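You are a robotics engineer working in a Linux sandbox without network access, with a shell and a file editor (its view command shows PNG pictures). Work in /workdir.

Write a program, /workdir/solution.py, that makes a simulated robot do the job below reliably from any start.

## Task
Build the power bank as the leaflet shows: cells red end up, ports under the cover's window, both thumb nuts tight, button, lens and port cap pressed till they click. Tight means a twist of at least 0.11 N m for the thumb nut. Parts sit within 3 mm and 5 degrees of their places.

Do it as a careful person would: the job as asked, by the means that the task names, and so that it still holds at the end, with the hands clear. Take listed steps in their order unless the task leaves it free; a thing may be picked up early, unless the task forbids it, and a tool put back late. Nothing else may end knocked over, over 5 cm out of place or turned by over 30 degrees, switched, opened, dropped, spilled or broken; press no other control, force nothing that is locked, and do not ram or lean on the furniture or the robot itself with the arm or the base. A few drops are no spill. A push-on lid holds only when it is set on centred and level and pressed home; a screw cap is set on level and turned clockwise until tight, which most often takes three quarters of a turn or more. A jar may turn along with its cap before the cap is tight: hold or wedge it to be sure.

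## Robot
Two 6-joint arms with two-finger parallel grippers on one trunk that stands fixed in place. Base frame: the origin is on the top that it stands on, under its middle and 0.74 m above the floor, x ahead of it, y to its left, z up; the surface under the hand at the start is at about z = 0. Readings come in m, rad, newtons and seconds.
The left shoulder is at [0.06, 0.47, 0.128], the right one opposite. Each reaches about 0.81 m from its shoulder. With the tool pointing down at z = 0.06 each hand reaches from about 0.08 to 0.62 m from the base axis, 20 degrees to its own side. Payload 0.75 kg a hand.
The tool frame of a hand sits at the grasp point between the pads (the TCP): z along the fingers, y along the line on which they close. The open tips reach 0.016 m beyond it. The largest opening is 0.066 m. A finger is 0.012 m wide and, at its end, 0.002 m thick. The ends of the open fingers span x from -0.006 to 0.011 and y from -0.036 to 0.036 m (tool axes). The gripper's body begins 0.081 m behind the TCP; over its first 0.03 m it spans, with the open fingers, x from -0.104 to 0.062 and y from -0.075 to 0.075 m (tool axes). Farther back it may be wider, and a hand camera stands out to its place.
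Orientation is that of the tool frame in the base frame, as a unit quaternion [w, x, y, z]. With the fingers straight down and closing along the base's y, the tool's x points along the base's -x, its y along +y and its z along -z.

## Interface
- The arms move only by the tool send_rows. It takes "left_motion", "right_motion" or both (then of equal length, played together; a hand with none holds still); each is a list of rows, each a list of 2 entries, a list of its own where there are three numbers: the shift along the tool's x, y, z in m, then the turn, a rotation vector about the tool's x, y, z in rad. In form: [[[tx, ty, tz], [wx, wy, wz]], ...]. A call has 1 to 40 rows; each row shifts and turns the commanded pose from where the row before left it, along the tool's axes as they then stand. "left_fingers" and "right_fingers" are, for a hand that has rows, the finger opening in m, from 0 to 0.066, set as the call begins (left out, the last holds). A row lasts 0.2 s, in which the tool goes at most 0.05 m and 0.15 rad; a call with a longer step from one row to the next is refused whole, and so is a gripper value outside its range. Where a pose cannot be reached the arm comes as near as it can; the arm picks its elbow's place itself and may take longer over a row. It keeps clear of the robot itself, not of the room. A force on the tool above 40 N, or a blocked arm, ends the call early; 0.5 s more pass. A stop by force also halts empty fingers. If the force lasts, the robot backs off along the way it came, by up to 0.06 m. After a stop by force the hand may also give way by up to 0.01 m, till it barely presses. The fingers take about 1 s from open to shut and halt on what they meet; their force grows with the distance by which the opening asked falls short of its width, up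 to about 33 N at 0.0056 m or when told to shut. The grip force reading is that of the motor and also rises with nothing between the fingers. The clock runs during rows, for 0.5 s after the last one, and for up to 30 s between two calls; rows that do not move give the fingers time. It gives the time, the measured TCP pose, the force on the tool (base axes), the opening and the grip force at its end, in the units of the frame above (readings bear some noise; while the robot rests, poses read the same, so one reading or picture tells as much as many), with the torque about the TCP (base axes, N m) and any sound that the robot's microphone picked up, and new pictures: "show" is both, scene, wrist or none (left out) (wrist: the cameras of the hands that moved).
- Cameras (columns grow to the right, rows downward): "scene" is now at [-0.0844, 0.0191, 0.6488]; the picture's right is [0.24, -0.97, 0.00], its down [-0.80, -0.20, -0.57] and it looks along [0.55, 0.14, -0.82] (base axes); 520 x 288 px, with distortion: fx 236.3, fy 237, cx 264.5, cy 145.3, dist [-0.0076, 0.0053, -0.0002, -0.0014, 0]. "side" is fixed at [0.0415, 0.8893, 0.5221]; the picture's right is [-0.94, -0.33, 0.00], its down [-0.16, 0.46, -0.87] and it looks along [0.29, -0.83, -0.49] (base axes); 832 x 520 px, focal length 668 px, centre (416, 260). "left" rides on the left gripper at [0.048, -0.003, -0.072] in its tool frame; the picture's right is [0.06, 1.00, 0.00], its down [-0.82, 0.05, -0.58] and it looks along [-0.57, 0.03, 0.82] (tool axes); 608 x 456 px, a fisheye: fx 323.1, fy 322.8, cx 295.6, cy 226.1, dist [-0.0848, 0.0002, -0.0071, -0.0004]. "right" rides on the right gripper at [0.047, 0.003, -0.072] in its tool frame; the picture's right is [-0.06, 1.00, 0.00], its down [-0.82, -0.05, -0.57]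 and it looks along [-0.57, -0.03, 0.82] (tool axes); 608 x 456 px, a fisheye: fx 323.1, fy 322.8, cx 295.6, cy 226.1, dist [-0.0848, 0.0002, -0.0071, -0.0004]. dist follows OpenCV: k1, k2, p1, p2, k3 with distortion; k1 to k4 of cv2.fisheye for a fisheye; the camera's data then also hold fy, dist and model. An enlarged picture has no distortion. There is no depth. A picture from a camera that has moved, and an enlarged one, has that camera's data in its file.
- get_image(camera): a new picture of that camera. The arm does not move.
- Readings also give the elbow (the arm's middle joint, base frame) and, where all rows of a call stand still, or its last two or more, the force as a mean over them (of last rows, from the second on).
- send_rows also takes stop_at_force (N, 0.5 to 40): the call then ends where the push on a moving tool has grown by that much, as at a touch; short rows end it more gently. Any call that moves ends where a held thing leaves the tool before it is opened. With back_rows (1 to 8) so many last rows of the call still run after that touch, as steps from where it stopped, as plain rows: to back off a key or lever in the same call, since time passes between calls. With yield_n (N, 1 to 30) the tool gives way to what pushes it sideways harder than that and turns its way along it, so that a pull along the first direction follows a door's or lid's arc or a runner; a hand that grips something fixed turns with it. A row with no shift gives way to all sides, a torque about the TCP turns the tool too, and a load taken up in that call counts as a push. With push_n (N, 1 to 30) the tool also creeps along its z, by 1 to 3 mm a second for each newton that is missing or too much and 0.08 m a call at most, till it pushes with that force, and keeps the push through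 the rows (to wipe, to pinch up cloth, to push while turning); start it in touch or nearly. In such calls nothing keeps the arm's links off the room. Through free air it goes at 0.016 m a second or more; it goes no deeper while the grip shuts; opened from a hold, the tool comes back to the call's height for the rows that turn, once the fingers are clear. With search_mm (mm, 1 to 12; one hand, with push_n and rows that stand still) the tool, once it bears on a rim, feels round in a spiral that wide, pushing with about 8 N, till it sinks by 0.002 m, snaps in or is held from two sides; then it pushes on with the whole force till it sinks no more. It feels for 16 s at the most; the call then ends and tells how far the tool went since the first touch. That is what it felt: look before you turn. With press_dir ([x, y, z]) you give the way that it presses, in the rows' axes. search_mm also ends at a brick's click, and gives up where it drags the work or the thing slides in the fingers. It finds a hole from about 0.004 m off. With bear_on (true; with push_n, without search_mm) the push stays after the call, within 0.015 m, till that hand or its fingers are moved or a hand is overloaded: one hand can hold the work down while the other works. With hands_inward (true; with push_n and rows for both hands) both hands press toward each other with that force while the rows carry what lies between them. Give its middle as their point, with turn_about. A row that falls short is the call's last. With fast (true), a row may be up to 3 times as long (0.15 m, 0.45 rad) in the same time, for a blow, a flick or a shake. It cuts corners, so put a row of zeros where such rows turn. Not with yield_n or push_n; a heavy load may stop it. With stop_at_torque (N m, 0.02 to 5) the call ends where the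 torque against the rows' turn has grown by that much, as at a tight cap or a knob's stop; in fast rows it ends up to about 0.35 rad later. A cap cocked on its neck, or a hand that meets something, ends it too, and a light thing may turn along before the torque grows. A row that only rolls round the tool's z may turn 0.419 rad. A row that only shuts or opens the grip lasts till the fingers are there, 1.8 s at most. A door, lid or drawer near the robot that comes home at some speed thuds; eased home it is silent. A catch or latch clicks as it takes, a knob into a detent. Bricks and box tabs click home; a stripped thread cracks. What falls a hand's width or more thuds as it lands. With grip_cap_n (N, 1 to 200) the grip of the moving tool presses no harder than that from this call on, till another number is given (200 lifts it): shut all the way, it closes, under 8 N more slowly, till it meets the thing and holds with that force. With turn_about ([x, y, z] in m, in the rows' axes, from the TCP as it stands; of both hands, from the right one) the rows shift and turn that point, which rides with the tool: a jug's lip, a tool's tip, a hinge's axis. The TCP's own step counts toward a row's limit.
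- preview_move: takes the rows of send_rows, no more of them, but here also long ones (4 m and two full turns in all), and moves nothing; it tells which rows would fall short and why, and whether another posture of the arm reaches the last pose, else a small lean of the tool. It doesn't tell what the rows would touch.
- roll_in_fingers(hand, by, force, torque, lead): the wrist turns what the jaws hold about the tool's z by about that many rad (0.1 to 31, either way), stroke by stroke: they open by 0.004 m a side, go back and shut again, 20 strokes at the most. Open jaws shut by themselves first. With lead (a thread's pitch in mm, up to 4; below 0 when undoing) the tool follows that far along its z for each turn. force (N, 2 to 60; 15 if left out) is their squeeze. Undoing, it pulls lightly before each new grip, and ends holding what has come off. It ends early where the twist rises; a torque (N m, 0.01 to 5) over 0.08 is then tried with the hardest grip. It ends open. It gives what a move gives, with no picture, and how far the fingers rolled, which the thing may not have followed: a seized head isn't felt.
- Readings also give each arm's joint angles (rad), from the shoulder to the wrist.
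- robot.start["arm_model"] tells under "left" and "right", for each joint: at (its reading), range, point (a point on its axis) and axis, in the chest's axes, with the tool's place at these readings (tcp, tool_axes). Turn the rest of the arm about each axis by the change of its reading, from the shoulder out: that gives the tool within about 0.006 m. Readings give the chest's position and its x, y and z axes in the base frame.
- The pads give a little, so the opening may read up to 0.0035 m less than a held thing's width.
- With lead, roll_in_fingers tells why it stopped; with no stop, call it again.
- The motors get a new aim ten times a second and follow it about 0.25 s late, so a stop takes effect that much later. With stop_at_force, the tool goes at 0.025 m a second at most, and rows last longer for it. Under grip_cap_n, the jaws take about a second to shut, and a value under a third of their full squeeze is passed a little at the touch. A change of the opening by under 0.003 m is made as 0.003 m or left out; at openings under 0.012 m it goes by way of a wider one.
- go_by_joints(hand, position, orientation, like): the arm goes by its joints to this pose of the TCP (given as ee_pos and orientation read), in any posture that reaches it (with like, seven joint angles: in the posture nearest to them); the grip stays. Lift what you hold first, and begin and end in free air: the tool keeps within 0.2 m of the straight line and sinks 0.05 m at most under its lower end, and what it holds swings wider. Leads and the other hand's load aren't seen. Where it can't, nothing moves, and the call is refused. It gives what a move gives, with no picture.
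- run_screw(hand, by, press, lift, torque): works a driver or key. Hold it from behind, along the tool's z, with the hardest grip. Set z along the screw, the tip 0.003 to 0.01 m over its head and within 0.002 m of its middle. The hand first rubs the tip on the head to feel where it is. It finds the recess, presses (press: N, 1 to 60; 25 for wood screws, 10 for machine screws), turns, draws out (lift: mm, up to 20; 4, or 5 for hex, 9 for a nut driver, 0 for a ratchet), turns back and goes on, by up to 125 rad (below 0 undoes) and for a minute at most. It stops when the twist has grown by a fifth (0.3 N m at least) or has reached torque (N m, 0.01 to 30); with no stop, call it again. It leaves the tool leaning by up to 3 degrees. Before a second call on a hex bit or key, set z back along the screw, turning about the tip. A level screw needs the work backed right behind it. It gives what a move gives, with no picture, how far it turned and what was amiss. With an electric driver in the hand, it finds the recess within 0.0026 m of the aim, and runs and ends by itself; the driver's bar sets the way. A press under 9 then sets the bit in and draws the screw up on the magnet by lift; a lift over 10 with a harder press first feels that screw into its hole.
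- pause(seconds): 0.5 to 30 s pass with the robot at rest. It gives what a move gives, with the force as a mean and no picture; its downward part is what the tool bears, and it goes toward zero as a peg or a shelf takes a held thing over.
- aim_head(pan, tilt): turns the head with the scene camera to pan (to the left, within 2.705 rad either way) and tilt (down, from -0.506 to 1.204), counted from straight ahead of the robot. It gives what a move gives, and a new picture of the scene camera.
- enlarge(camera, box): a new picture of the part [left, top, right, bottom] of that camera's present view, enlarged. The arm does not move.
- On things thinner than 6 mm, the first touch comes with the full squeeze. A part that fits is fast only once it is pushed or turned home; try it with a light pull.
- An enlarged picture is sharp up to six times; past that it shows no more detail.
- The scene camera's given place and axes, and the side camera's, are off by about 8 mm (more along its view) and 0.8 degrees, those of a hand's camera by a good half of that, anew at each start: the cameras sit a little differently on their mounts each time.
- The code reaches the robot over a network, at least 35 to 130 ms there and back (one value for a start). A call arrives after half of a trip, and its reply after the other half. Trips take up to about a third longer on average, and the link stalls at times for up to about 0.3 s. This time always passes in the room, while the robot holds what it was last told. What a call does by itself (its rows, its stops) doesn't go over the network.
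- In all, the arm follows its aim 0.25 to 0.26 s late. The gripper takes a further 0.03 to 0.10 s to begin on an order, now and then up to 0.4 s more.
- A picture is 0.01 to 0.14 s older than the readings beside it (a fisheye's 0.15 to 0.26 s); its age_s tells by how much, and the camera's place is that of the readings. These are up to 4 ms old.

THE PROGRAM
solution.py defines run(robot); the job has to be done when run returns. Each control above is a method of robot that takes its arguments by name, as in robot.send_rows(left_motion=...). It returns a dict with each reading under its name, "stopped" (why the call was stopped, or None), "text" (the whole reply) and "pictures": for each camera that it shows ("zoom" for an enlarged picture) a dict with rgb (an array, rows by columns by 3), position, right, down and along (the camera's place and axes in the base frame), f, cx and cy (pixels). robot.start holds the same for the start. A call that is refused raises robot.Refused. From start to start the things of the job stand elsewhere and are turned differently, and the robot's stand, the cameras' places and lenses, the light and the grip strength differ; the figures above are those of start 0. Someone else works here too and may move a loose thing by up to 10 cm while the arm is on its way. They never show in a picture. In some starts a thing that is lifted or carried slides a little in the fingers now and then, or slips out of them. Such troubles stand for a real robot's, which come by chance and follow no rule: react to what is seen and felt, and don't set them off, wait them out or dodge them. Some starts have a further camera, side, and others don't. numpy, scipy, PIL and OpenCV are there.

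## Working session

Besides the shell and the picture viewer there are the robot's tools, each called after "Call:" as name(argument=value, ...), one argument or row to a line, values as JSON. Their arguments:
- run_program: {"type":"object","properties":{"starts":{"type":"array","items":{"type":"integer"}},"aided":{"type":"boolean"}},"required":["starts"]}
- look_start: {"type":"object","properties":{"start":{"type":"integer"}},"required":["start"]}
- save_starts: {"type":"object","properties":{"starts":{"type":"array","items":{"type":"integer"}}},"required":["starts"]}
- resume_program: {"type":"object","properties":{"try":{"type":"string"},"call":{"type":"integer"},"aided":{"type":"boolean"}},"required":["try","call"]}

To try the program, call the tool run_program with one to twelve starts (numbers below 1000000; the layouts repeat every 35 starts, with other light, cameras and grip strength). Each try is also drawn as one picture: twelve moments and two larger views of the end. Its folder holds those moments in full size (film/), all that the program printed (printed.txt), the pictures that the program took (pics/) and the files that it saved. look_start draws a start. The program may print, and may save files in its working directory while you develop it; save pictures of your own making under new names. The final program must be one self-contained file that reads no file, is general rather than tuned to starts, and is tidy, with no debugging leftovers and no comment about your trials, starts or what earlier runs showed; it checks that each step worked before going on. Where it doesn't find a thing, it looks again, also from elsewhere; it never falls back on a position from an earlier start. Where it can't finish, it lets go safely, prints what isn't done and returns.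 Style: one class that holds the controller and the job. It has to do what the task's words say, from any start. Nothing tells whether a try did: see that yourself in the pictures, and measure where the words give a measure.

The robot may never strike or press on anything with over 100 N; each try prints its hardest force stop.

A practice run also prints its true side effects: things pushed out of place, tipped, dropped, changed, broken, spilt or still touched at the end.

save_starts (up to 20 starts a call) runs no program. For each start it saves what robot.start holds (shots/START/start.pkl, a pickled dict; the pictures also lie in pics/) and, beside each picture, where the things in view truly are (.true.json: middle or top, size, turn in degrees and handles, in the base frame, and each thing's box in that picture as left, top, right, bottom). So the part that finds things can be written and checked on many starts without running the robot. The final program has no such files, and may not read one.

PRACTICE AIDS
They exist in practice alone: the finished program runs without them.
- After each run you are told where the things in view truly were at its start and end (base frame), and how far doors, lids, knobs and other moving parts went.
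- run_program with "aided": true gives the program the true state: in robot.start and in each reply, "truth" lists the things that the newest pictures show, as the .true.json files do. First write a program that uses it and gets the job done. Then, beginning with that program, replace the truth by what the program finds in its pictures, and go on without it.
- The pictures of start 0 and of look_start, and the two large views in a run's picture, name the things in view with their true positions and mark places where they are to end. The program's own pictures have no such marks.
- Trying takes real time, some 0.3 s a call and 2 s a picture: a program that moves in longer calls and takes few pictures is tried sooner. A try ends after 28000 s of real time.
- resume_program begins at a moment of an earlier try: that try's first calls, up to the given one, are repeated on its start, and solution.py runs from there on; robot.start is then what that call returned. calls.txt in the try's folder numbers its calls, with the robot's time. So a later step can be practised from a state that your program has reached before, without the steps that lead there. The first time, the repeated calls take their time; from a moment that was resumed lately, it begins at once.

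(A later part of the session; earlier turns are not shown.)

```bash
cd /workdir; cat src/a_geom.py
```

```text
"""Builds the power bank of the leaflet with two soft arms and their hand cameras.

All places are in the frame of the kit's mat (z up, the long sides along y). The
head camera finds the mat roughly; each hand camera then calibrates its own arm
against the mat. Every part is found by its colour and measured by fitting its
edges, once where it lies and once more in the hand.
"""
from contextlib import suppress
from itertools import zip_longest
from types import SimpleNamespace

import cv2
import numpy as np
from scipy.spatial import KDTree
from scipy.spatial.transform import Rotation

MM = 0.001
DEG = np.pi / 180
UP = np.array([0.0, 0.0, 1.0])
AROUND = np.r_[np.eye(3), -np.eye(3)]

# ---------------------------------------------------------------- frames


def frame(place=(0, 0, 0), turn=(0, 0, 0)):
    """A rigid transform from a place and a rotation vector."""
    pose = np.eye(4)
    pose[:3, :3] = cv2.Rodrigues(np.array(turn, float))[0]
    pose[:3, 3] = place
    return pose


def shifted(pose, x=0.0, y=0.0, z=0.0):
    return frame((x, y, z)) @ pose


def inverse(pose):
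    out = np.eye(4)
    out[:3, :3] = pose[:3, :3].T
    out[:3, 3] = -out[:3, :3] @ pose[:3, 3]
    return out


def turn_of(pose):
    return Rotation.from_matrix(pose[:3, :3]).as_rotvec()


def yaw_of(pose):
    return np.arctan2(pose[1, 0] - pose[0, 1], pose[0, 0] + pose[1, 1])


def tilt_of(pose):
    return np.arccos(np.clip(pose[2, 2], -1, 1))


def gap(start, end):
    """The shift and the turn from one pose to another, in the axes they are given in."""
    return np.r_[end[:3, 3] - start[:3, 3], turn_of(end[:3, :3] @ start[:3, :3].T)]


def step(start, end):
    """The same in the axes of the first pose."""
    return gap(np.eye(4), inverse(start) @ end)


def between(start, end, part):
    shift, turn = np.split(gap(start, end) * part, 2)
    pose = frame(turn=turn) @ start
    pose[:3, 3] = start[:3, 3] + shift
    return pose


def carried(pose, points):
    return np.asarray(points) @ pose[:3, :3].T + pose[:3, 3]


def slopes(function, values):
    """The pose that a function gives and its derivative by each of the values."""
    pose = function(values)
    columns = [gap(pose, function(values + 1e-6 * unit)) for unit in np.eye(len(values))]
    return pose, np.array(columns).T / 1e-6


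def tool_pose(place, yaw, lean=0.0, tip=0.0):
    """Fingers down. At yaw 0 the camera is on the -x side; a lean lowers it."""
    return frame(place, (0, 0, yaw)) @ frame(turn=(0, np.pi - lean, 0)) @ frame(turn=(tip, 0, 0))


# ---------------------------------------------------------------- the arms

SHOULDER = np.array([0.06, 0.47, 0.1268])
UPPER_ARM = (0.05955, 0.0, 0.3)
FOREARM, HAND = 0.3, 0.1985
JOINT_LOW = np.array([-2.9, -1.7, 0.25, -2.8, 0.25, -2.95])
JOINT_HIGH = np.array([2.9, 1.15, 3.0, 2.8, 2.15, 2.95])
OPEN = 0.066
PAD = np.array([0.0025, 0.0, 0.011])      # where the fingers touch what they hold, in the tool frame
FINGER_CORNERS = np.array([(x, y, z) for z, xs, ys in ((16.5, (-4.5, 9.5), (0, 2.8)), (-28, (-24, 25), (2.5, 22)),
                                                       (-50, (-29, 30), (3.5, 27))) for x in xs for y in ys]) * MM
HAND_CORNERS = np.array([(x, y, z) for xs, ys, z in (((0.03, 0.064), 0.02, -0.068), ((-0.104, 0.062), 0.075, -0.081))
                         for x in xs for y in (ys, -ys)])


def forward(side, q):
    """The tool's pose in the robot's base frame at six joint angles. Side is 1 for left and -1 for right."""
    pose = frame(SHOULDER * (1, side, 1), (0, 0, -side * q[0])) @ frame(turn=(0, q[1], 0))
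    pose = pose @ frame(UPPER_ARM, (0, q[2], 0)) @ frame((0, 0, FOREARM), (0, 0, -side * q[3]))
    return pose @ frame(turn=(0, q[4], 0)) @ frame((0, 0, HAND), (0, 0, -side * q[5]))


def joints_for(side, pose):
    """The reverse: the joint angles, with the elbow up."""
    wrist = pose[:3, 3] - HAND * pose[:3, 2] - SHOULDER * (1, side, 1)
    upper, kink = np.linalg.norm(UPPER_ARM), np.arctan2(UPPER_ARM[0], UPPER_ARM[2])
    bend = np.arccos(np.clip((wrist @ wrist - upper ** 2 - FOREARM ** 2) / (2 * upper * FOREARM), -1, 1))
    heading = np.arctan2(wrist[1], wrist[0])
    shoulder = (np.arctan2(np.hypot(wrist[0], wrist[1]), wrist[2]) - kink
                - np.arctan2(FOREARM * np.sin(bend), upper + FOREARM * np.cos(bend)))
    forearm = frame(turn=(0, 0, heading)) @ frame(turn=(0, shoulder + bend + kink, 0))
    rest = forearm[:3, :3].T @ pose[:3, :3]
    return np.array([-side * heading, shoulder, bend + kink, -side * np.arctan2(rest[1, 2], rest[0, 2]),
                     np.arccos(np.clip(rest[2, 2], -1, 1)), -side * np.arctan2(rest[2, 1], -rest[2, 0])])


def friction_lag(side, q, way):
    """How far each joint stays behind its aim after moving the given way (-1, 0 or 1)."""
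    radius = np.linalg.norm((forward(side, q)[:3, 3] - SHOULDER * (1, side, 1))[:2])
    width = np.array([0.003, 0.003 + 0.038 * radius, 0.008, 0.0025, 0.004, 0.0035])
    return way * width - (0, 0.052 * radius, 0.007, 0, 0, 0)


def finger_points(opening):
    """The corners of the two fingers, in the tool frame."""
    corners = FINGER_CORNERS + (0, opening / 2, 0)
    return corners, corners * (1, -1, 1)


def foot_clearance(side, q, opening):
    """How much farther the hand is from its arm's foot than the robot demands."""
    spheres = [(0, 0, 0.03), (0, opening / 2, -0.049), (0, -opening / 2, -0.049), (-0.007, 0, -0.114)]
    points = carried(forward(side, q), spheres)
    return (np.linalg.norm(points - (0.052, side * SHOULDER[1], 0.039), axis=1) - (0.126, 0.159, 0.159, 0.194)).min()


def hand_distance(points, narrowest, widest):
    """How far points in the tool frame are from the hand, as its fingers go between two openings."""
    x, y, back = points[:, 0], np.abs(points[:, 1]), 0.0165 - points[:, 2]
    fingers = np.max([-back, 0.92 * (np.abs(x - PAD[0]) - 0.007 - np.minimum(0.42 * back, 0.023)),
                      narrowest / 2 - y, 0.92 * (y - widest / 2 - 0.0028 - 0.43 * back)], axis=0)
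    camera = np.max([0.0845 - back, np.abs(x - 0.047) - 0.017, y - 0.02], axis=0)
    body = np.max([0.0975 - back, np.abs(x + 0.021) - 0.083, y - 0.075], axis=0)
    return np.min([fingers, camera, body], axis=0)


# ---------------------------------------------------------------- cameras


def make_view(picture, pose, hidden=()):
    """A picture with its lens and pose. Hidden holds corner sets, in the camera's frame, of what blocks it."""
    model = picture.get("model")
    view = SimpleNamespace(
        pose=pose, any_step=0.0, model=model, dist=picture.get("dist"), rgb=np.asarray(picture["rgb"], np.uint8),
        focal=np.array([picture["f"], picture.get("fy", picture["f"])]),
        centre=np.array([picture["cx"], picture["cy"]], float))
    view.smooth = cv2.GaussianBlur(view.rgb.astype(np.float32), (0, 0), 0.7)
    view.clear = np.zeros(view.rgb.shape[:2], np.uint8)
    view.clear[3:-3, 3:-3] = 1
    if model == "fisheye":
        rows, columns = np.indices(view.clear.shape)
        view.clear[np.hypot(columns - view.centre[0], rows - view.centre[1]) > 0.92 * view.focal[0]] = 0
    for corners in hidden:
        hide(view, corners)
    return view


def hide(view, corners):
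    """Masks out what lies behind the hull of these points of the camera's frame."""
    corners = corners[corners[:, 2] > 0.01]
    if len(corners) > 2:
        order = cv2.convexHull((corners[:, :2] / corners[:, 2:]).astype(np.float32), returnPoints=False)[:, 0]
        border = np.linspace(corners[order], corners[np.roll(order, -1)], 8, endpoint=False, axis=1).reshape(-1, 3)
        cv2.fillPoly(view.clear, [np.clip(pixels(view, border, np.eye(4)), -9999, 9999).astype(np.int32)], 0)


def conceal(views, points):
    for view in views:
        hide(view, carried(inverse(view.pose), points))


def given_pose(picture):
    pose = frame(picture["position"])
    axes = np.array([picture["right"], picture["down"], picture["along"]]).T
    pose[:3, :3] = Rotation.from_matrix(axes).as_matrix()
    return pose


def pixels(view, points, pose=None):
    """Where points appear in a view."""
    local = carried(inverse(view.pose if pose is None else pose), points)
    if view.model == "fisheye":
        off_axis = np.maximum(np.hypot(local[..., 0], local[..., 1]), 1e-9)
        angle = np.minimum(np.arctan2(off_axis, local[..., 2]), 1.3)
        flat = local[..., :2] * (angle * np.polyval([*view.dist[::-1], 1], angle ** 2) / off_axis)[..., None]
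    else:
        flat = local[..., :2] / np.maximum(local[..., 2:], 1e-3)
        if view.model == "radial":
            flat = flat * np.polyval([*view.dist[1::-1], 1], np.minimum((flat ** 2).sum(-1, keepdims=True), 4))
    return flat * view.focal + view.centre


def sample(image, spots, blend=cv2.INTER_LINEAR):
    grid = spots.reshape(len(spots), -1, 2).astype(np.float32)
    return cv2.remap(image, grid, None, blend).reshape(spots.shape[:-1] + image.shape[2:])


def in_sight(view, spots):
    return sample(view.clear, spots, cv2.INTER_NEAREST) > 0


# ---------------------------------------------------------------- edges
# An edge sample is a row of twelve: its place, its direction, the way to the inside,
# and the colour by which the inside exceeds the outside.

BRIGHT = np.array([0.33, 0.33, 0.33])
REDDER = np.array([1.0, 0.0, 0.0])
WARM = np.array([0.7, 0.0, -0.7])
RED = np.array([0.7, -0.7, 0.0])
GREEN = np.array([0.0, 0.7, -0.7])
BLACK = np.array([0.0, -0.5, -0.8])


def edge_rows(places, directions, inward, colour):
    return np.hstack([np.broadcast_to(column, np.shape(places)) for column in (places, directions, inward, colour)])


def circle(radius, count=24, centre=(0, 0)):
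    """A plan outline: points and their outward normals."""
    angles = (np.arange(count) + 0.5) * 2 * np.pi / count
    outward = np.c_[np.cos(angles), np.sin(angles), np.zeros(count)]
    return radius * outward + (*centre, 0), outward


def rectangle(half_x, half_y, spacing=3 * MM, centre=(0, 0), corner=1 * MM):
    points, normals = [], []
    for outward, reach, half in (((1, 0), half_x, half_y), ((0, 1), half_y, half_x),
                                 ((-1, 0), half_x, half_y), ((0, -1), half_y, half_x)):
        for along in np.linspace(corner - half, half - corner, max(2, int(2 * half / spacing))):
            points.append((outward[0] * reach - outward[1] * along, outward[1] * reach + outward[0] * along, 0))
            normals.append((*outward, 0))
    return np.array(points) + (*centre, 0), np.array(normals, float)


def rim(outline, height, colour):
    """The edge samples of a level outline."""
    points, outward = outline
    return edge_rows(points + height * UP, np.cross(UP, outward), -outward, colour)


def silhouette(outline, bottom, top, colour, eye, fillet=0.0):
    """The upper and lower border of an upright prism with rounded edges, as the eye sees it."""
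    points, outward = outline
    out, borders = ((eye - points) * outward).sum(1), []
    for height, way in ((top, 1), (bottom, -1)):
        over = way * (eye[2] - height)
        slant = np.arctan2(np.abs(out), abs(over))[:, None]
        edges = rim(outline, height, colour)
        edges[:, :3] += fillet * ((np.cos(slant) - 1) * outward + way * (np.sin(slant) - 1) * UP)
        edges[:, 6:9] -= way * UP
        borders.append(edges[(out > 0) != (over > 0)])
    return np.vstack(borders)


def flanks(radius, bottom, top, colour, eye, count=12, centre=(0, 0)):
    """The two sides of an upright cylinder, as the eye sees them."""
    toward = eye[:2] - centre
    distance = np.linalg.norm(toward)
    if distance < 1.5 * radius:
        return np.zeros((0, 12))
    angles = np.arctan2(toward[1], toward[0]) + np.arccos(radius / distance) * np.repeat((1, -1), count)
    outward = np.c_[np.cos(angles), np.sin(angles), 0 * angles]
    heights = np.tile(np.linspace(bottom, top, count), 2)[:, None]
    return edge_rows(radius * outward + (*centre, 0) + heights * UP, UP, -outward, colour)


def cylinder(radius, bottom, top, colour, eye, fillet=0.0, centre=(0, 0)):
    count = int(np.clip((top - bottom) / (1.5 * MM), 3, 20))
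    return np.vstack([silhouette(circle(radius, 32, centre), bottom, top, colour, eye, fillet),
                      flanks(radius, bottom + MM, top - MM, colour, eye, count, centre)])


def block(half_x, half_y, bottom, top, colour, eye, rounding=0.2 * MM):
    """The outline of an upright block with rounded corners, as the eye sees it."""
    edges = [silhouette(rectangle(half_x, half_y, corner=rounding + MM), bottom, top, colour, eye)]
    for corner in ((1, 1), (1, -1), (-1, 1), (-1, -1)):
        sides = flanks(rounding, bottom + MM, top - MM, colour, eye, int((top - bottom) / (3 * MM)),
                       (np.array([half_x, half_y]) - rounding) * corner)
        edges.append(sides[np.all(sides[:, 6:8] * corner < 0, axis=1)])
    return np.vstack(edges)


def clear_of(edges, eye, radius, bottom, top):
    """The samples that the eye sees neither before nor behind an upright cylinder."""
    sight = (eye - edges[:, :3]) / np.linalg.norm(eye - edges[:, :3], axis=1, keepdims=True)
    line = edges[:, None, :3] + np.linspace(-0.02, 0.02, 41)[:, None] * sight[:, None]
    inside = (np.hypot(line[..., 0], line[..., 1]) < radius) & (line[..., 2] > bottom) & (line[..., 2] < top)
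    return edges[~inside.any(axis=1)]


def past(edges, eye, half_x, half_y, height):
    """The samples that the eye sees neither before nor behind a level rectangle."""
    crossings = edges[:, :2] + (eye[:2] - edges[:, :2]) * (height - edges[:, 2:3]) / (eye[2] - edges[:, 2:3])
    return edges[np.any(np.abs(crossings) > (half_x, half_y), axis=1)]


def placed(pose, edges):
    """Edge samples, carried to a pose."""
    turn = pose[:3, :3].T
    return np.hstack([carried(pose, edges[:, :3]), edges[:, 3:6] @ turn, edges[:, 6:9] @ turn, edges[:, 9:]])


def edges_in(view, model, pose):
    """The model's samples that the view shows, with their pixels and their inward normals there."""
    camera = inverse(pose) @ view.pose
    edges = model(camera[:3, 3])
    spots = pixels(view, edges[:, :3], camera)
    seen = in_sight(view, spots) & ((edges[:, :3] - camera[:3, 3]) @ camera[:3, 2] > 0.02)
    edges, spots = edges[seen], spots[seen]
    along = pixels(view, edges[:, :3] + 1e-4 * edges[:, 3:6], camera) - spots
    inward = pixels(view, edges[:, :3] + 1e-4 * edges[:, 6:9], camera) - spots
    normals = along[:, ::-1] * (1, -1) / (np.linalg.norm(along, axis=1, keepdims=True) + 1e-12)
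    return edges, spots, normals * np.sign((normals * inward).sum(1, keepdims=True))


def nearest_steps(view, edges, spots, normals, reach):
    """For each sample, how far along its normal the picture has its colour step, and whether it has one."""
    offsets = np.arange(-np.ceil(reach) - 1.5, np.ceil(reach) + 1.6, 0.5)
    lines = spots[:, None] + offsets[:, None] * normals[:, None]
    profile = sample(view.smooth, lines)
    change, offsets = profile[:, 4:] - profile[:, :-4], offsets[2:-2]
    rise = np.maximum((change * edges[:, None, 9:]).sum(2), view.any_step * np.linalg.norm(change, axis=2))
    weighted = np.sqrt(np.maximum(rise, 0)) * np.exp(-0.3 * (offsets / reach) ** 2)
    peak = (rise[:, 1:-1] >= rise[:, :-2]) & (rise[:, 1:-1] >= rise[:, 2:])
    best = np.argmax(weighted[:, 1:-1] * peak, axis=1) + 1
    each = np.arange(len(edges))
    before, top, after = rise[each, best - 1], rise[each, best], rise[each, best + 1]
    found = peak[each, best - 1] & (top > 5)
    return offsets[best] + 0.25 * (before - after) / np.minimum(before - 2 * top + after, -1e-6), found


def edge_misses(views, model, pose, pixel_reach, reach):
    """For the samples that have an edge within reach: how each moves with the pose, its miss and
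    the reach, in pixels. Also gives the number of samples in sight."""
    found_rows, total = [np.zeros((0, 8))], 0
    for view in views:
        edges, spots, normals = edges_in(view, model, pose)
        if len(edges):
            camera = inverse(pose) @ view.pose
            distance = np.median(np.linalg.norm(edges[:, :3] - camera[:3, 3], axis=1))
            width = pixel_reach + reach * view.focal[0] / distance
            miss, found = nearest_steps(view, edges, spots, normals, width)
            moved = pixels(view, edges[:, None, :3] + 1e-5 * np.eye(3), camera) - spots[:, None]
            slope = (moved * normals[:, None]).sum(2) / 1e-5
            found_rows.append(np.c_[slope, np.cross(edges[:, :3], slope), miss, np.full(len(miss), width)][found])
            total += len(edges)
    rows = np.vstack(found_rows)
    return rows[:, :6], rows[:, 6], rows[:, 7], total


def fit(views, model, pose, spread, reach):
    """Fits a model's pose to the views, from a pose that is off by about spread (six, in the mat's axes).

    Reach is how far off the edges may be at first. Gives the pose, the information that the pictures
    hold about it, the share of the model's samples that have an edge, and their lead over the others.
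    """
    axes = np.kron(np.eye(2), pose[:3, :3])
    first, prior = pose, axes.T @ np.diag(np.asarray(spread, float) ** -2) @ axes
    for narrowing in (1, 0.7, 0.45, 0.3, 0.15, 0.05, 0):
        rows, misses, widths, _ = edge_misses(views, model, pose, 1.5, 0.15 * MM + narrowing * reach)
        change, so_far = np.zeros(6), step(first, pose)
        for _ in range(4):
            weights = 1 / (1 + (4 * (misses - rows @ change) / widths) ** 2) / (0.3 * widths) ** 2
            information = rows.T @ (rows * weights[:, None])
            change = np.linalg.solve(information + prior, rows.T @ (weights * misses) - prior @ so_far)
        pose = pose @ frame(change[:3], change[3:])
    _, misses, widths, total = edge_misses(views, model, pose, 1.0, 0.5 * MM)
    hits = (np.abs(misses) < 0.6 * widths).sum()
    return SimpleNamespace(pose=pose, information=information, count=total,
                           share=hits / max(total, 12), lead=2 * hits - total)


def scan(view, model, poses, reach, count=4):
    """Slides each pose over the table by up to reach and gives the poses whose edges match best."""
    distance = np.linalg.norm(poses[0][:3, 3] - view.pose[:3, 3])
    pitch = max(1.5 * distance / view.focal[0], reach / 18)
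    blur = pitch * view.focal[0] / distance
    image = cv2.GaussianBlur(view.smooth, (0, 0), 0.7 * blur)
    axis = np.arange(-np.ceil(reach / pitch), np.ceil(reach / pitch) + 1) * pitch
    shifts = np.array([(x, y, 0) for x in axis for y in axis])
    ranked = []
    for pose in poses:
        edges, _, normals = edges_in(view, model, pose)
        thin = slice(None, None, 1 + len(edges) // 250)
        edges, normals = placed(pose, edges[thin]), normals[thin]
        if len(edges) < 6:
            continue
        spots = pixels(view, edges[:, None, :3] + shifts)
        across = 1.2 * blur * normals[:, None]
        rise = ((sample(image, spots + across) - sample(image, spots - across)) * edges[:, None, 9:]).sum(2)
        score = (np.tanh(rise / 25) * in_sight(view, spots)).mean(0).reshape(len(axis), -1).astype(np.float32)
        for index in np.flatnonzero(score == cv2.dilate(score, np.ones((5, 5)))):
            ranked.append((score.flat[index], shifted(pose, *shifts[index])))
    return [pose for _, pose in sorted(ranked, key=lambda entry: -entry[0])[:count]]


def grid(low, high, grain, height=0.0):
    xs, ys = np.meshgrid(np.arange(low[0], high[0], grain), np.arange(low[1], high[1], grain), indexing="ij")
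    return np.dstack([xs, ys, np.full_like(xs, height)])


def mosaic(views, places):
    """The colours of places, mostly from the nearest and steepest views, and which of the places are in sight."""
    total, weights = 0.0, 0.0
    for view in views:
        spots, ray = pixels(view, places), view.pose[:3, 3] - places
        weight = in_sight(view, spots) * (ray @ view.pose[:3, 2] < 0) * (ray[..., 2] / (ray ** 2).sum(2)) ** 3
        total, weights = total + weight[..., None] * sample(view.smooth, spots), weights + weight
    return total / (weights[..., None] + 1e-9), weights > 0


def matches(views, model, rests, floor, count):
    """Tries a model, in each of its resting poses, all over the floor (a grid of places) and gives
    the best matches of its outline, as seen from above, with the mosaic at the outline's height."""
    grain, margin, size = floor[1, 0, 0] - floor[0, 0, 0], 55, floor.shape[:2]
    gradients, rises = {}, {}
    best, chosen = np.zeros(size, np.float32), np.zeros(size, int)
    for index, rest in enumerate(rests):
        edges = placed(rest, model(carried(inverse(rest), UP)))
        edges = edges[np.abs(edges[:, 5]) < 0.7]
        edges = edges[::1 + len(edges) // 130]
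        level = round(np.median(edges[:, 2]) / (4 * MM))
        if level not in gradients:
            colours, shown = mosaic(views, floor + 4 * MM * level * UP)
            inside = cv2.erode(shown.astype(np.uint8), np.ones((3, 3)))[..., None]
            gradients[level] = [slope * inside for slope in np.gradient(colours, axis=(0, 1))]
        score = np.zeros(size, np.float32)
        normals = np.cross(edges[:, 3:6], UP)
        normals *= np.sign((normals * edges[:, 6:9]).sum(1, keepdims=True))
        headings = np.round(np.arctan2(normals[:, 1], normals[:, 0]) / (np.pi / 8)) % 16 * np.pi / 8
        for (i, j), heading, colour in zip(np.round(edges[:, :2] / grain).astype(int) + margin, headings, edges[:, 9:]):
            key = level, heading, tuple(colour)
            if key not in rises:
                rise = (np.cos(heading) * gradients[level][0] + np.sin(heading) * gradients[level][1]) @ colour
                rises[key] = np.pad(np.tanh(rise / 12).astype(np.float32), margin)
            score += rises[key][i:i + size[0], j:j + size[1]]
        score /= len(edges)
        chosen[score > best] = index
        best = np.maximum(best, score)
    peaks = np.argwhere((best == cv2.dilate(best, np.ones((9, 9)))) & (best > 0.1))
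    peaks = peaks[np.argsort(-best[tuple(peaks.T)])[:count]]
    return [(best[i, j], shifted(rests[chosen[i, j]], *floor[i, j])) for i, j in peaks]
```

```bash
cd /workdir; cat src/b_kit.py
```

```text
# ---------------------------------------------------------------- the kit
# A part's frame lies in the middle of its underside, with z up and y along its length.

MAT_LOW, MAT_HIGH, MAT_TOP = np.array([0.208, -0.140]), np.array([0.478, 0.480]), 0.008
BASE = np.array([0.308, 0.170, 0.016])            # the middle of the base plate's top
RODS = ((0, 0.052), (0, -0.052))                  # from the middle of any part of the stack
ROD_TOP = 0.1235
HOLES = [(x * 0.0106, y * 0.0106) for x in (1, -1) for y in (-3, -1, 1, 3)]
WINDOW, BUTTON_POST, LENS_POST = (0, 0.018), (0, -0.012), (0, -0.030)
PORTS = ((0, 0.0261), (0, 0.0101))
RESTS = {"plate": (0.251, 0.010, 0.020), "board": (0.331, 0.010, 0.020), "cover": (0.418, 0.010, 0.020)}
SOCKETS = [(x, y) for x in (0.248, 0.300) for y in (0.29, 0.34, 0.39, 0.44)]
PINS = [(x, -0.092) for x in (0.243, 0.288, 0.333, 0.378)]
LEANS = (0, 8, -8, 16, -16, 24, -24)              # of the hand on a part, in degrees


def bore(radius, height, eye, end):
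    """The mouth of a bore in a part's top (end 1) or underside (end -1), if the eye sees it well."""
    steep = end * (eye[2] - height) > 0.35 * np.hypot(*eye[:2])
    return rim(circle(radius, 16), height, -BRIGHT)[:16 * steep]


def cage_edges(eye):
    return np.vstack([block(23 * MM, 44 * MM, 0, 40 * MM, REDDER, eye)]
                     + [rim(circle(9.4 * MM, 14, hole), 40 * MM, -BRIGHT) for hole in HOLES])


def cell_edges(eye):
    edges = [cylinder(9 * MM, 0, 64.2 * MM, GREEN, eye, 1 * MM)]
    if eye[2] > 70 * MM:
        edges += [rim(circle(7 * MM), 64.2 * MM, RED), silhouette(circle(3.6 * MM, 16), 64.2 * MM, 65 * MM, -RED, eye)]
    return np.vstack(edges)


def plate_edges(eye):
    return np.vstack([silhouette(rectangle(22 * MM, 57 * MM), 0, 4 * MM, WARM, eye)]
                     + [rim(rectangle(4.1 * MM, 38.15 * MM, centre=(x, 0)), 4 * MM, -WARM) for x in (-0.0106, 0.0106)]
                     + [rim(circle(2.45 * MM, 10, rod), 4 * MM, -REDDER) for rod in RODS])


def spacer_edges(eye):
    ends = [bore(2.23 * MM, (5.8 + 4.8 * end) * MM, eye, end) for end in (1, -1)]
    return np.vstack([cylinder(6 * MM, 0, 11.6 * MM, REDDER, eye, 0.3 * MM), *ends])


def board_edges(eye):
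    chips = (((14.1, -7.2), (5.4, 5.4), 5.6), ((0.2, -12.3), (3.9, 3.9), 7.2), ((-13.7, -23.3), (4.05, 5.05), 2.6))
    return np.vstack([silhouette(rectangle(*np.multiply(half, MM), 1.3 * MM, np.multiply(centre, MM)),
                                 1.6 * MM, top * MM, BLACK, eye) for centre, half, top in chips]
                     + [rim(rectangle(7.1 * MM, 2.7 * MM, 1.3 * MM, port), 11.5 * MM, REDDER) for port in PORTS]
                     + [rim(circle(2.45 * MM, 12, rod), 1.6 * MM, -BRIGHT) for rod in RODS])


def case_edges(eye):
    mouths = [rim(rectangle(27 * MM, 59 * MM, corner=3 * MM), end, -REDDER)
              for end in (0, 92 * MM) if (eye[2] - end) * (end - MM) > 0]
    return np.vstack([block(29 * MM, 61 * MM, 0, 92 * MM, WARM, eye, 3 * MM), *mouths])


def cover_edges(eye):
    return np.vstack([silhouette(rectangle(29 * MM, 61 * MM, corner=2 * MM), 0, 5 * MM, BLACK, eye, 1.2 * MM),
                      cylinder(3.05 * MM, 5.2 * MM, 10.5 * MM, BRIGHT, eye, 0.2 * MM, BUTTON_POST),
                      cylinder(4.5 * MM, 5.2 * MM, 10.5 * MM, BRIGHT, eye, 0.2 * MM, LENS_POST)])


def nut_edges(eye):
    return np.vstack([clear_of(cylinder(8.9 * MM, 3 * MM, 13 * MM, WARM, eye, 0.3 * MM), eye, 5.5 * MM, 0, 3 * MM),
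                      clear_of(cylinder(5.5 * MM, 0, 3 * MM, WARM, eye, 0.2 * MM), eye, 9 * MM, 3 * MM, 13 * MM),
                      bore(2.28 * MM, 13 * MM, eye, 1), bore(2.28 * MM, 0, eye, -1)])


def cap_edges(eye):
    rib, grey = rectangle(5.9 * MM, 11.7 * MM, 2 * MM, corner=2 * MM), np.array([1.0, 0.0, -0.4])
    flange = silhouette(rectangle(11.5 * MM, 17.9 * MM, 1.5 * MM), 4.1 * MM, 6.2 * MM, grey, eye, 0.6 * MM)
    foot = rim(rib, 6.2 * MM, -BRIGHT)
    return np.vstack([past(flange, eye, 6.4 * MM, 12.2 * MM, 15.8 * MM),
                      past(silhouette(rib, 6 * MM, 15.8 * MM, grey, eye, 1 * MM), eye, 12 * MM, 18.4 * MM, 6.2 * MM),
                      foot[((foot[:, :3] - eye) * foot[:, 6:9]).sum(1) > 0.3 * eye[2]]])


def button_edges(eye):
    return np.vstack([cylinder(6.5 * MM, 0, 12 * MM, RED, eye, 1 * MM), bore(3.2 * MM, 0.7 * MM, eye, -1)])


def lens_edges(eye):
    return np.vstack([cylinder(8 * MM, 0, 12 * MM, WARM, eye, 1 * MM), bore(4.7 * MM, 0.7 * MM, eye, -1)])


def rod_edges(eye, rods=RODS):
    """The threaded ends of the rods, with their round tips, in the base's frame."""
    edges, angles = [], np.linspace(0.05, 0.95, 12)[:, None] * np.pi
    for rod in rods:
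        middle = np.array([*rod, ROD_TOP - BASE[2] - 2 * MM])
        sight = (middle - eye) / np.linalg.norm(middle - eye)
        across = np.cross(sight, UP) / np.hypot(*sight[:2])
        outward = np.cos(angles) * across + np.sin(angles) * np.cross(across, sight)
        edges += [edge_rows(middle + 2 * MM * outward, np.cross(sight, outward), -outward, BRIGHT),
                  flanks(2 * MM, middle[2] - 9 * MM, middle[2], BRIGHT, eye, 6, rod)]
    return np.vstack(edges)


def mat_edges(eye):
    """What lies fixed on the mat before the work begins: its border, the base's contacts and rods, the plate."""
    middle, half = (MAT_LOW + MAT_HIGH) / 2, (MAT_HIGH - MAT_LOW) / 2
    border = silhouette(rectangle(*half, 8 * MM, middle, 15 * MM), 0, MAT_TOP, -GREEN, eye, 2 * MM)
    border[border[:, 6] > 0.5, 9:] = (-0.4, -0.5, 0.9)
    dots = np.vstack([rim(circle(5.1 * MM, 12, hole), 0, BRIGHT) for hole in HOLES])
    base = [dots[np.abs(dots[:, 7]) < 0.8]] + [flanks(2 * MM, 0.03, 0.1, WARM, eye - BASE, 16, rod) for rod in RODS]
    return np.vstack([border, placed(frame(BASE), np.vstack(base)),
                      placed(frame(RESTS["plate"]), plate_edges(eye - RESTS["plate"]))])


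def skin(outline, bottom, top, spacing=4 * MM):
    """Points on the sides of an upright prism."""
    heights = np.linspace(bottom, top, int((top - bottom) / spacing) + 2)
    return np.vstack([outline[0] + height * UP for height in heights])


def grip(width, height, angle, along=0.0, pad=PAD, yaw=-90, across=0.0):
    """The hand's pose on a part, closing along the part's x and leaning from its z by an angle, and its cost."""
    pose = tool_pose((across, along, height), yaw * DEG, angle * DEG) @ frame(-np.array(pad))
    cost = 0.03 * abs(along) + 0.2 * (pad[2] - PAD[2]) + 0.3 * abs(pad[0] - PAD[0])
    return SimpleNamespace(pose=pose, width=width, cost=cost)


def kind(name, edges, size, height, width=None, turns=None, hue=None, slack=0, leans=LEANS):
    """A kind of part. Size is a diameter and a height, or three lengths, in mm. The fingers take it at height and
    span width there. Turns is how many times round it looks the same, hue its shares of red, green and blue,
    and slack how far from its middle it may be held."""
    size, round_part = np.array(size) * MM, len(size) == 2
    outline = circle(size[0] / 2, 20) if round_part else rectangle(*size[:2] / 2, corner=0)
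    flips = [frame((0, 0, size[-1]), (0, np.pi, 0))] * (edges in (spacer_edges, case_edges))
    turns, width = turns or (24 if round_part else 2), width * MM if width else size[0]
    return SimpleNamespace(
        name=name, edges=edges, round=round_part, height=size[-1], half=size[[0, -2]] / 2, hue=hue,
        width=width, turns=turns, skin=skin(outline, 0, size[-1]),
        alike=[flip @ frame(turn=(0, 0, 2 * np.pi * turn / turns))
               for flip in [np.eye(4)] + flips for turn in range(turns)],
        grips=[grip(width, (height + (height > 5) * abs(lean) / 16) * MM, lean, along * MM, yaw=yaw)
               for along in sorted({0, slack, -slack}) for lean in leans for yaw in (-90, 90)[:1 + (turns == 1)]]
        + [grip(width, height * MM, 0, pad=PAD + (aside, 0, 0)) for aside in (-2.5 * MM, 2.5 * MM) if round_part])


CAGE = kind("cage", cage_edges, (46, 88, 40), 32, slack=21)
CELL = kind("cell", cell_edges, (18, 65), 59, leans=(0, 8, 16, 24))      # the camera has to see its side
PLATE = kind("plate", plate_edges, (44, 114, 4), 2)
SPACER = kind("spacer", spacer_edges, (12, 11.6), 7.5, hue=(33, 33, 33))
BOARD = kind("board", board_edges, (44, 114, 1.6), 0.8, turns=1)
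CASE = kind("case", case_edges, (58, 122, 92), 82, slack=25)
COVER = kind("cover", cover_edges, (58, 122, 5), 2.5, turns=1)
NUT = kind("thumb nut", nut_edges, (18, 13), 9, hue=(46, 38, 15))
CAP = kind("port cap", cap_edges, (23, 36, 16), 13, width=12, hue=(29, 32, 38))
BUTTON = kind("button", button_edges, (13, 12), 7.5, hue=(60, 20, 20))
LENS = kind("lens", lens_edges, (16, 12), 7.5, hue=(42, 39, 18))
NUT.skin = np.vstack([skin(circle(5.5 * MM, 20), 0, 0)[:20], skin(circle(9 * MM, 20), 3 * MM, NUT.height)])
FLAT = (COVER, PLATE, BOARD)

# Further grips: along the cap's rib, to get it out of a tight place; on a flat part with the very tips, if it
# lies off its rests; on the wall in the mouth of a fallen case; and on a nut with its axis on that of the wrist.
CAP.grips += [grip(24 * MM, (13 + abs(lean) / 16) * MM, lean, yaw=0) for lean in LEANS]
for flat in FLAT:
    flat.grips += [grip(flat.width, 0.4 * flat.height, 0, pad=(PAD[0], 0, 0.0162 - 0.4 * flat.height), yaw=yaw)
                   for yaw in (-90, 90)]
WALL_GRIPS = [grip(2 * MM, 83 * MM, way * angle, wall * MM, yaw=0, across=way * 12 * MM)
              for angle in (30, 38) for way in (1, -1) for wall in (60, -60)]
SCREWING = grip(NUT.width, 10.5 * MM, 0, pad=PAD * UP)


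def resting(kind, yaw, tilt=0, lift=0.0):
    """A part's pose with its middle over the origin and its lowest point at the lift. Angles are in degrees."""
    pose = frame(turn=(0, 0, yaw * DEG)) @ frame(turn=(tilt * DEG, 0, 0)) @ frame(-kind.height / 2 * UP)
    return shifted(pose, z=lift - carried(pose, kind.skin)[:, 2].min())


def standing(kind, lifts=(0.0,)):
    yaws = range(0, 360 // kind.turns, 15 if kind.round else 4)
    return [resting(kind, yaw, 0, lift) for lift in lifts for yaw in yaws]


def toppled(kind, tilt=90, spacing=30):
    return [resting(kind, yaw, tilt) for yaw in range(0, 360, spacing)]


def on_its_side(kind):
    """The poses of a box that has fallen on its broad side."""
    fallen = frame(turn=(0, np.pi / 2, 0)) @ frame(-kind.height / 2 * UP)
    return [frame(kind.half[0] * UP, (0, 0, yaw * DEG)) @ fallen for yaw in range(0, 180, 9)]


def middle_of(kind, pose):
    return carried(pose, kind.height / 2 * UP)


def turning_grips(kind, angles, anywhere=False):
    """Grips across a round part that does not stand, some with the very ends of the fingers. It is taken at its
    waist to stand it up (a cell near its red end), and anywhere to shift it."""
    waists = (8 * MM if kind is NUT else kind.height / 2) + np.array((0, 3, -3) if anywhere else [0]) * MM
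    reaches = (0.011, 0.014, 0.0165)
    if kind is CELL:
        waists, reaches = (0.033, 0.02, 0.046, 0.006, 0.059) if anywhere else [0.046], (0.011, 0.0135)
    grips = [grip(kind.width, waist, way * angle, pad=(PAD[0], 0, reach))
             for waist in waists for angle in angles for way in (1, -1) for reach in reaches]
    for each in grips:
        each.cost += 0.03 * abs(carried(each.pose, PAD)[2] - waists[0])
    return grips


def aslant(kind, pose):
    """The slant of a flat part that lies with one edge on something, and grips that reach down to its low edge."""
    slant = frame(turn=turn_of(frame(turn=(0, 0, -yaw_of(pose))) @ pose))
    low, high = np.percentile(carried(slant, kind.skin), (0, 100), axis=0)
    slant = shifted(slant, *-(low + high)[:2] / 2, -low[2])
    grips = [grip(high[0] - low[0], 0, lean, yaw=yaw) for lean in LEANS for yaw in (-90, 90)]
    for each in grips:
        each.pose = inverse(slant) @ shifted(each.pose, z=-carried(each.pose, FINGER_CORNERS)[:, 2].min())
    return slant, grips


# What is sought, from large to small: a kind, the ways it may rest, its hue, and whether it takes a close look.
SOUGHT = ([(CASE, standing(CASE), None, False), (CASE, on_its_side(CASE), None, True),
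           (CAGE, standing(CAGE), None, False)]
          + [(kind, standing(kind, (0.012, 0.0)), None, False) for kind in FLAT]
          + [(CELL, standing(CELL), None, False), (CELL, toppled(CELL, 90, 6)[:30], (23, 47, 29), True),
             (CAP, standing(CAP)[::2], CAP.hue, True)]
          + [(kind, standing(kind) + toppled(kind), kind.hue, True) for kind in (BUTTON, LENS, NUT, SPACER)])

# What stands on the mat for good: the rods, the base in its nest, the sockets, rests and pins, and the mat's edge.
# Beside it: the phones and their cables.
FIXTURES = np.vstack(
    [skin(circle(2 * MM, 6, BASE[:2] + rod), BASE[2], ROD_TOP) for rod in RODS]
    + [skin(rectangle(0.04, 0.072, centre=BASE[:2]), MAT_TOP, 0.02)]
    + [skin(circle(0.012, 20, socket), MAT_TOP, 0.024, 0.01) for socket in SOCKETS]
    + [skin(rectangle(0.013, 0.003, centre=(x, y + end)), MAT_TOP, z)
       for x, y, z in RESTS.values() for end in (-0.034, 0.034)]
    + [skin(circle(2 * MM, 6, pin), MAT_TOP, 0.017) for pin in PINS]
    + [rectangle(*(MAT_HIGH - MAT_LOW) / 2 - inset, 2 * MM, (MAT_HIGH + MAT_LOW) / 2)[0] + (MAT_TOP - drop) * UP
       for inset, drop in ((0, 2 * MM), (2 * MM, 0))]
    + [skin(rectangle(0.09, 0.04, 0.006, (0.52, -0.206)), 0.004, 0.026, 0.008),
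       skin(rectangle(0.095, 0.04, 0.005, (0.295, -0.213)), 0.003, 0.005)])
LETTERING = skin(rectangle(0.006, 0.08, centre=(0.22, 0.17)), MAT_TOP, MAT_TOP)
ARM_FOOT = np.vstack([skin(circle(0.1, 90), 0.004, 0.02, 0.01), skin(circle(0.06, 50), 0.02, 0.15, 0.01)])


def floor_under(points):
    return MAT_TOP * np.all((points[..., :2] > MAT_LOW) & (points[..., :2] < MAT_HIGH), axis=-1)


def before_leaflet(points):
    """How far points are in front of the leaflet, which leans back behind the mat, or to its right."""
    return np.maximum(0.88 * (0.495 - points[:, 0]) + 0.47 * points[:, 2], -0.1 - points[:, 1])


def settled(kind, pose):
    """The pose, put level and down on the floor where it is nearly so."""
    tilt, level = tilt_of(pose) / DEG, 90 * round(tilt_of(pose) / DEG / 90)
    if tilt > 2.5 and not kind.round:
        return pose
    if abs(tilt - level) < 7:
        tilt = level
    rest = resting(kind, (np.arctan2(pose[0, 2], -pose[1, 2]) if kind.round else yaw_of(pose)) / DEG, tilt)
    place = np.subtract(*(carried(each, 0.8 * kind.height * UP) for each in (pose, rest)))
    place[2] = next((floor for floor in (0, MAT_TOP) if abs(place[2] - floor) < 2.5 * MM), place[2])
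    return shifted(rest, *place)


def stage(kind, place, height, entry, guide=None, drop=0, crowd=0):
    """A step of the leaflet. Heights are in mm over the base plate: that of the part's underside at the end, and
    where it first meets its guide. Guide gives the edges, in the base's frame, that show past the held part.
    A part with a drop is let go that much above its seat, where the fingers have no room. Crowd is how far
    its neighbours rise above the entry, and bite how far it has to sink to count as in."""
    bite = 4.5 if kind is CELL else 0.4 * min(entry - height, 8)
    return SimpleNamespace(kind=kind, seat=frame((*place, height * MM)), entry=(entry - height) * MM, guide=guide,
                           drop=drop * MM, crowd=crowd * MM, bite=bite * MM)


def hole_guide(hole):
    return lambda eye: rim(circle(9.4 * MM, 40, hole), 40 * MM, -BRIGHT)


def rod_guide(rod):
    return lambda eye: rod_edges(eye, [rod])


def cover_guide(eye):
    return placed(frame(92 * MM * UP), cover_edges(eye - 92 * MM * UP))


STAGES = ([stage(CAGE, (0, 0), 0, 5)]
          + [stage(CELL, hole, 0, 40, hole_guide(hole), drop=12, crowd=25) for hole in HOLES]
          + [stage(PLATE, (0, 0), 65, 107.5)]
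          + [stage(SPACER, rod, 69, 107.5, rod_guide(rod)) for rod in RODS]
          + [stage(BOARD, (0, 0), 80.6, 107.5), stage(CASE, (0, 0), 0, 82.5), stage(COVER, (0, 0), 92, 107.5, drop=7.5)]
          + [stage(NUT, rod, 97, 107.5, rod_guide(rod), drop=5) for rod in RODS]
          + [stage(BUTTON, BUTTON_POST, 97, 103, cover_guide), stage(LENS, LENS_POST, 97, 103, cover_guide, crowd=7),
             stage(CAP, WINDOW, 93, 97, cover_guide, crowd=13)])
SNAPPING = (BUTTON, LENS, CAP)


# ---------------------------------------------------------------- telling the parts


def same_place(part, kind, pose, tolerance):
    return np.linalg.norm((middle_of(part.kind, part.pose) - middle_of(kind, pose))[:2]) < tolerance


def loose_part(kind, found):
    """The part that a fit shows, if the fit is good."""
    return SimpleNamespace(kind=kind, pose=settled(kind, found.pose), sure=True) if found.share > 0.52 else None


def likeness(views, kind, pose, hue):
    """How well the colour of a part's upper side agrees with a hue, from 0 to 1."""
    points = carried(pose, kind.skin)
    points = points[points[:, 2] > points[:, 2].max() - 2 * MM]
    colour = np.median(mosaic(views, 0.35 * points.mean(0) + 0.65 * points[None])[0][0], axis=0)
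    return np.exp(-np.sum((100 * colour / (colour.sum() + 1) - hue) ** 2) / 150)


def candidates(views, kind, rests, hue, floor, count):
    """The likeliest poses for so many parts of a kind, with a few to spare."""
    if not count:
        return []
    rated = [(score * (likeness(views, kind, pose, hue) if hue else 1), pose)
             for score, pose in matches(views, kind.edges, rests, floor, 30 if hue else count + 2)]
    rated.sort(key=lambda entry: -entry[0])
    return [pose for score, pose in rated[:count + 3] if score > (0.35 if hue else 0.25)]


def refit(views, kind, pose):
    """Rates a pose by each view on its own, since the views disagree by what the arm's calibration misses."""
    fits = [fit([view], kind.edges, pose, (0.001, 0.001, 0.0002, 0.01, 0.01, 0.04), 1.5 * MM) for view in views]
    return SimpleNamespace(pose=pose, share=np.mean([each.share for each in fits]),
                           lead=sum(each.lead for each in fits))


def ways_to_rest(kind, pose):
    """The ways in which a part may rest if it is seen at about this pose."""
    if kind is CELL:
        heading = np.arctan2(pose[0, 2], -pose[1, 2]) / DEG
        return [resting(kind, heading + turn, 90) for turn in (0, 180)] + standing(kind)
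    if kind.round:
        upside_down = [] if kind is SPACER else [resting(kind, 0, 180)]
        return standing(kind) + toppled(kind) + upside_down + (toppled(kind, 43, 45) if kind is NUT else [])
    upright = [resting(kind, yaw_of(pose) / DEG + turn) for turn in (-8, 0, 8)]
    return upright + (on_its_side(kind) if kind is CASE else [])


def identify(views, kind, pose, note):
    """Tries the ways in which a part, or one of a like colour, may rest at about this pose, and gives the best."""
    guesses, middle, doubt = [], middle_of(kind, pose), 0.04 if kind is CASE else 0.006
    floors = {float(floor_under(middle + 0.008 * side)) for side in AROUND}
    spread = (0.003, 0.003, 0.0015, 0.06, 0.06, 0.2)
    for each in (NUT, LENS) if kind is NUT or kind is LENS else (kind,):
        for rest in ways_to_rest(each, pose):
            for floor in floors:
                for start in scan(views[0], each.edges, [shifted(rest, *middle[:2], floor)], doubt, 1):
                    guesses.append((each, fit(views, each.edges, start, spread, doubt / 4)))
    guesses.sort(key=lambda guess: -guess[1].lead)
    guesses = [(each, refit(views, each, settled(each, found.pose))) for each, found in guesses[:10]]
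    guesses.sort(key=lambda guess: -guess[1].lead)
    note("identify", kind.name, middle * 1000, ["%s t%.0f y%.0f z%.0f %.2f %d" % (k.name[:4], tilt_of(f.pose) / DEG, np.arctan2(f.pose[0, 2], -f.pose[1, 2]) / DEG, 1000 * middle_of(k, f.pose)[2], f.share, f.lead) for k, f in guesses[:5]])
    return loose_part(*guesses[0]) if guesses else None
```

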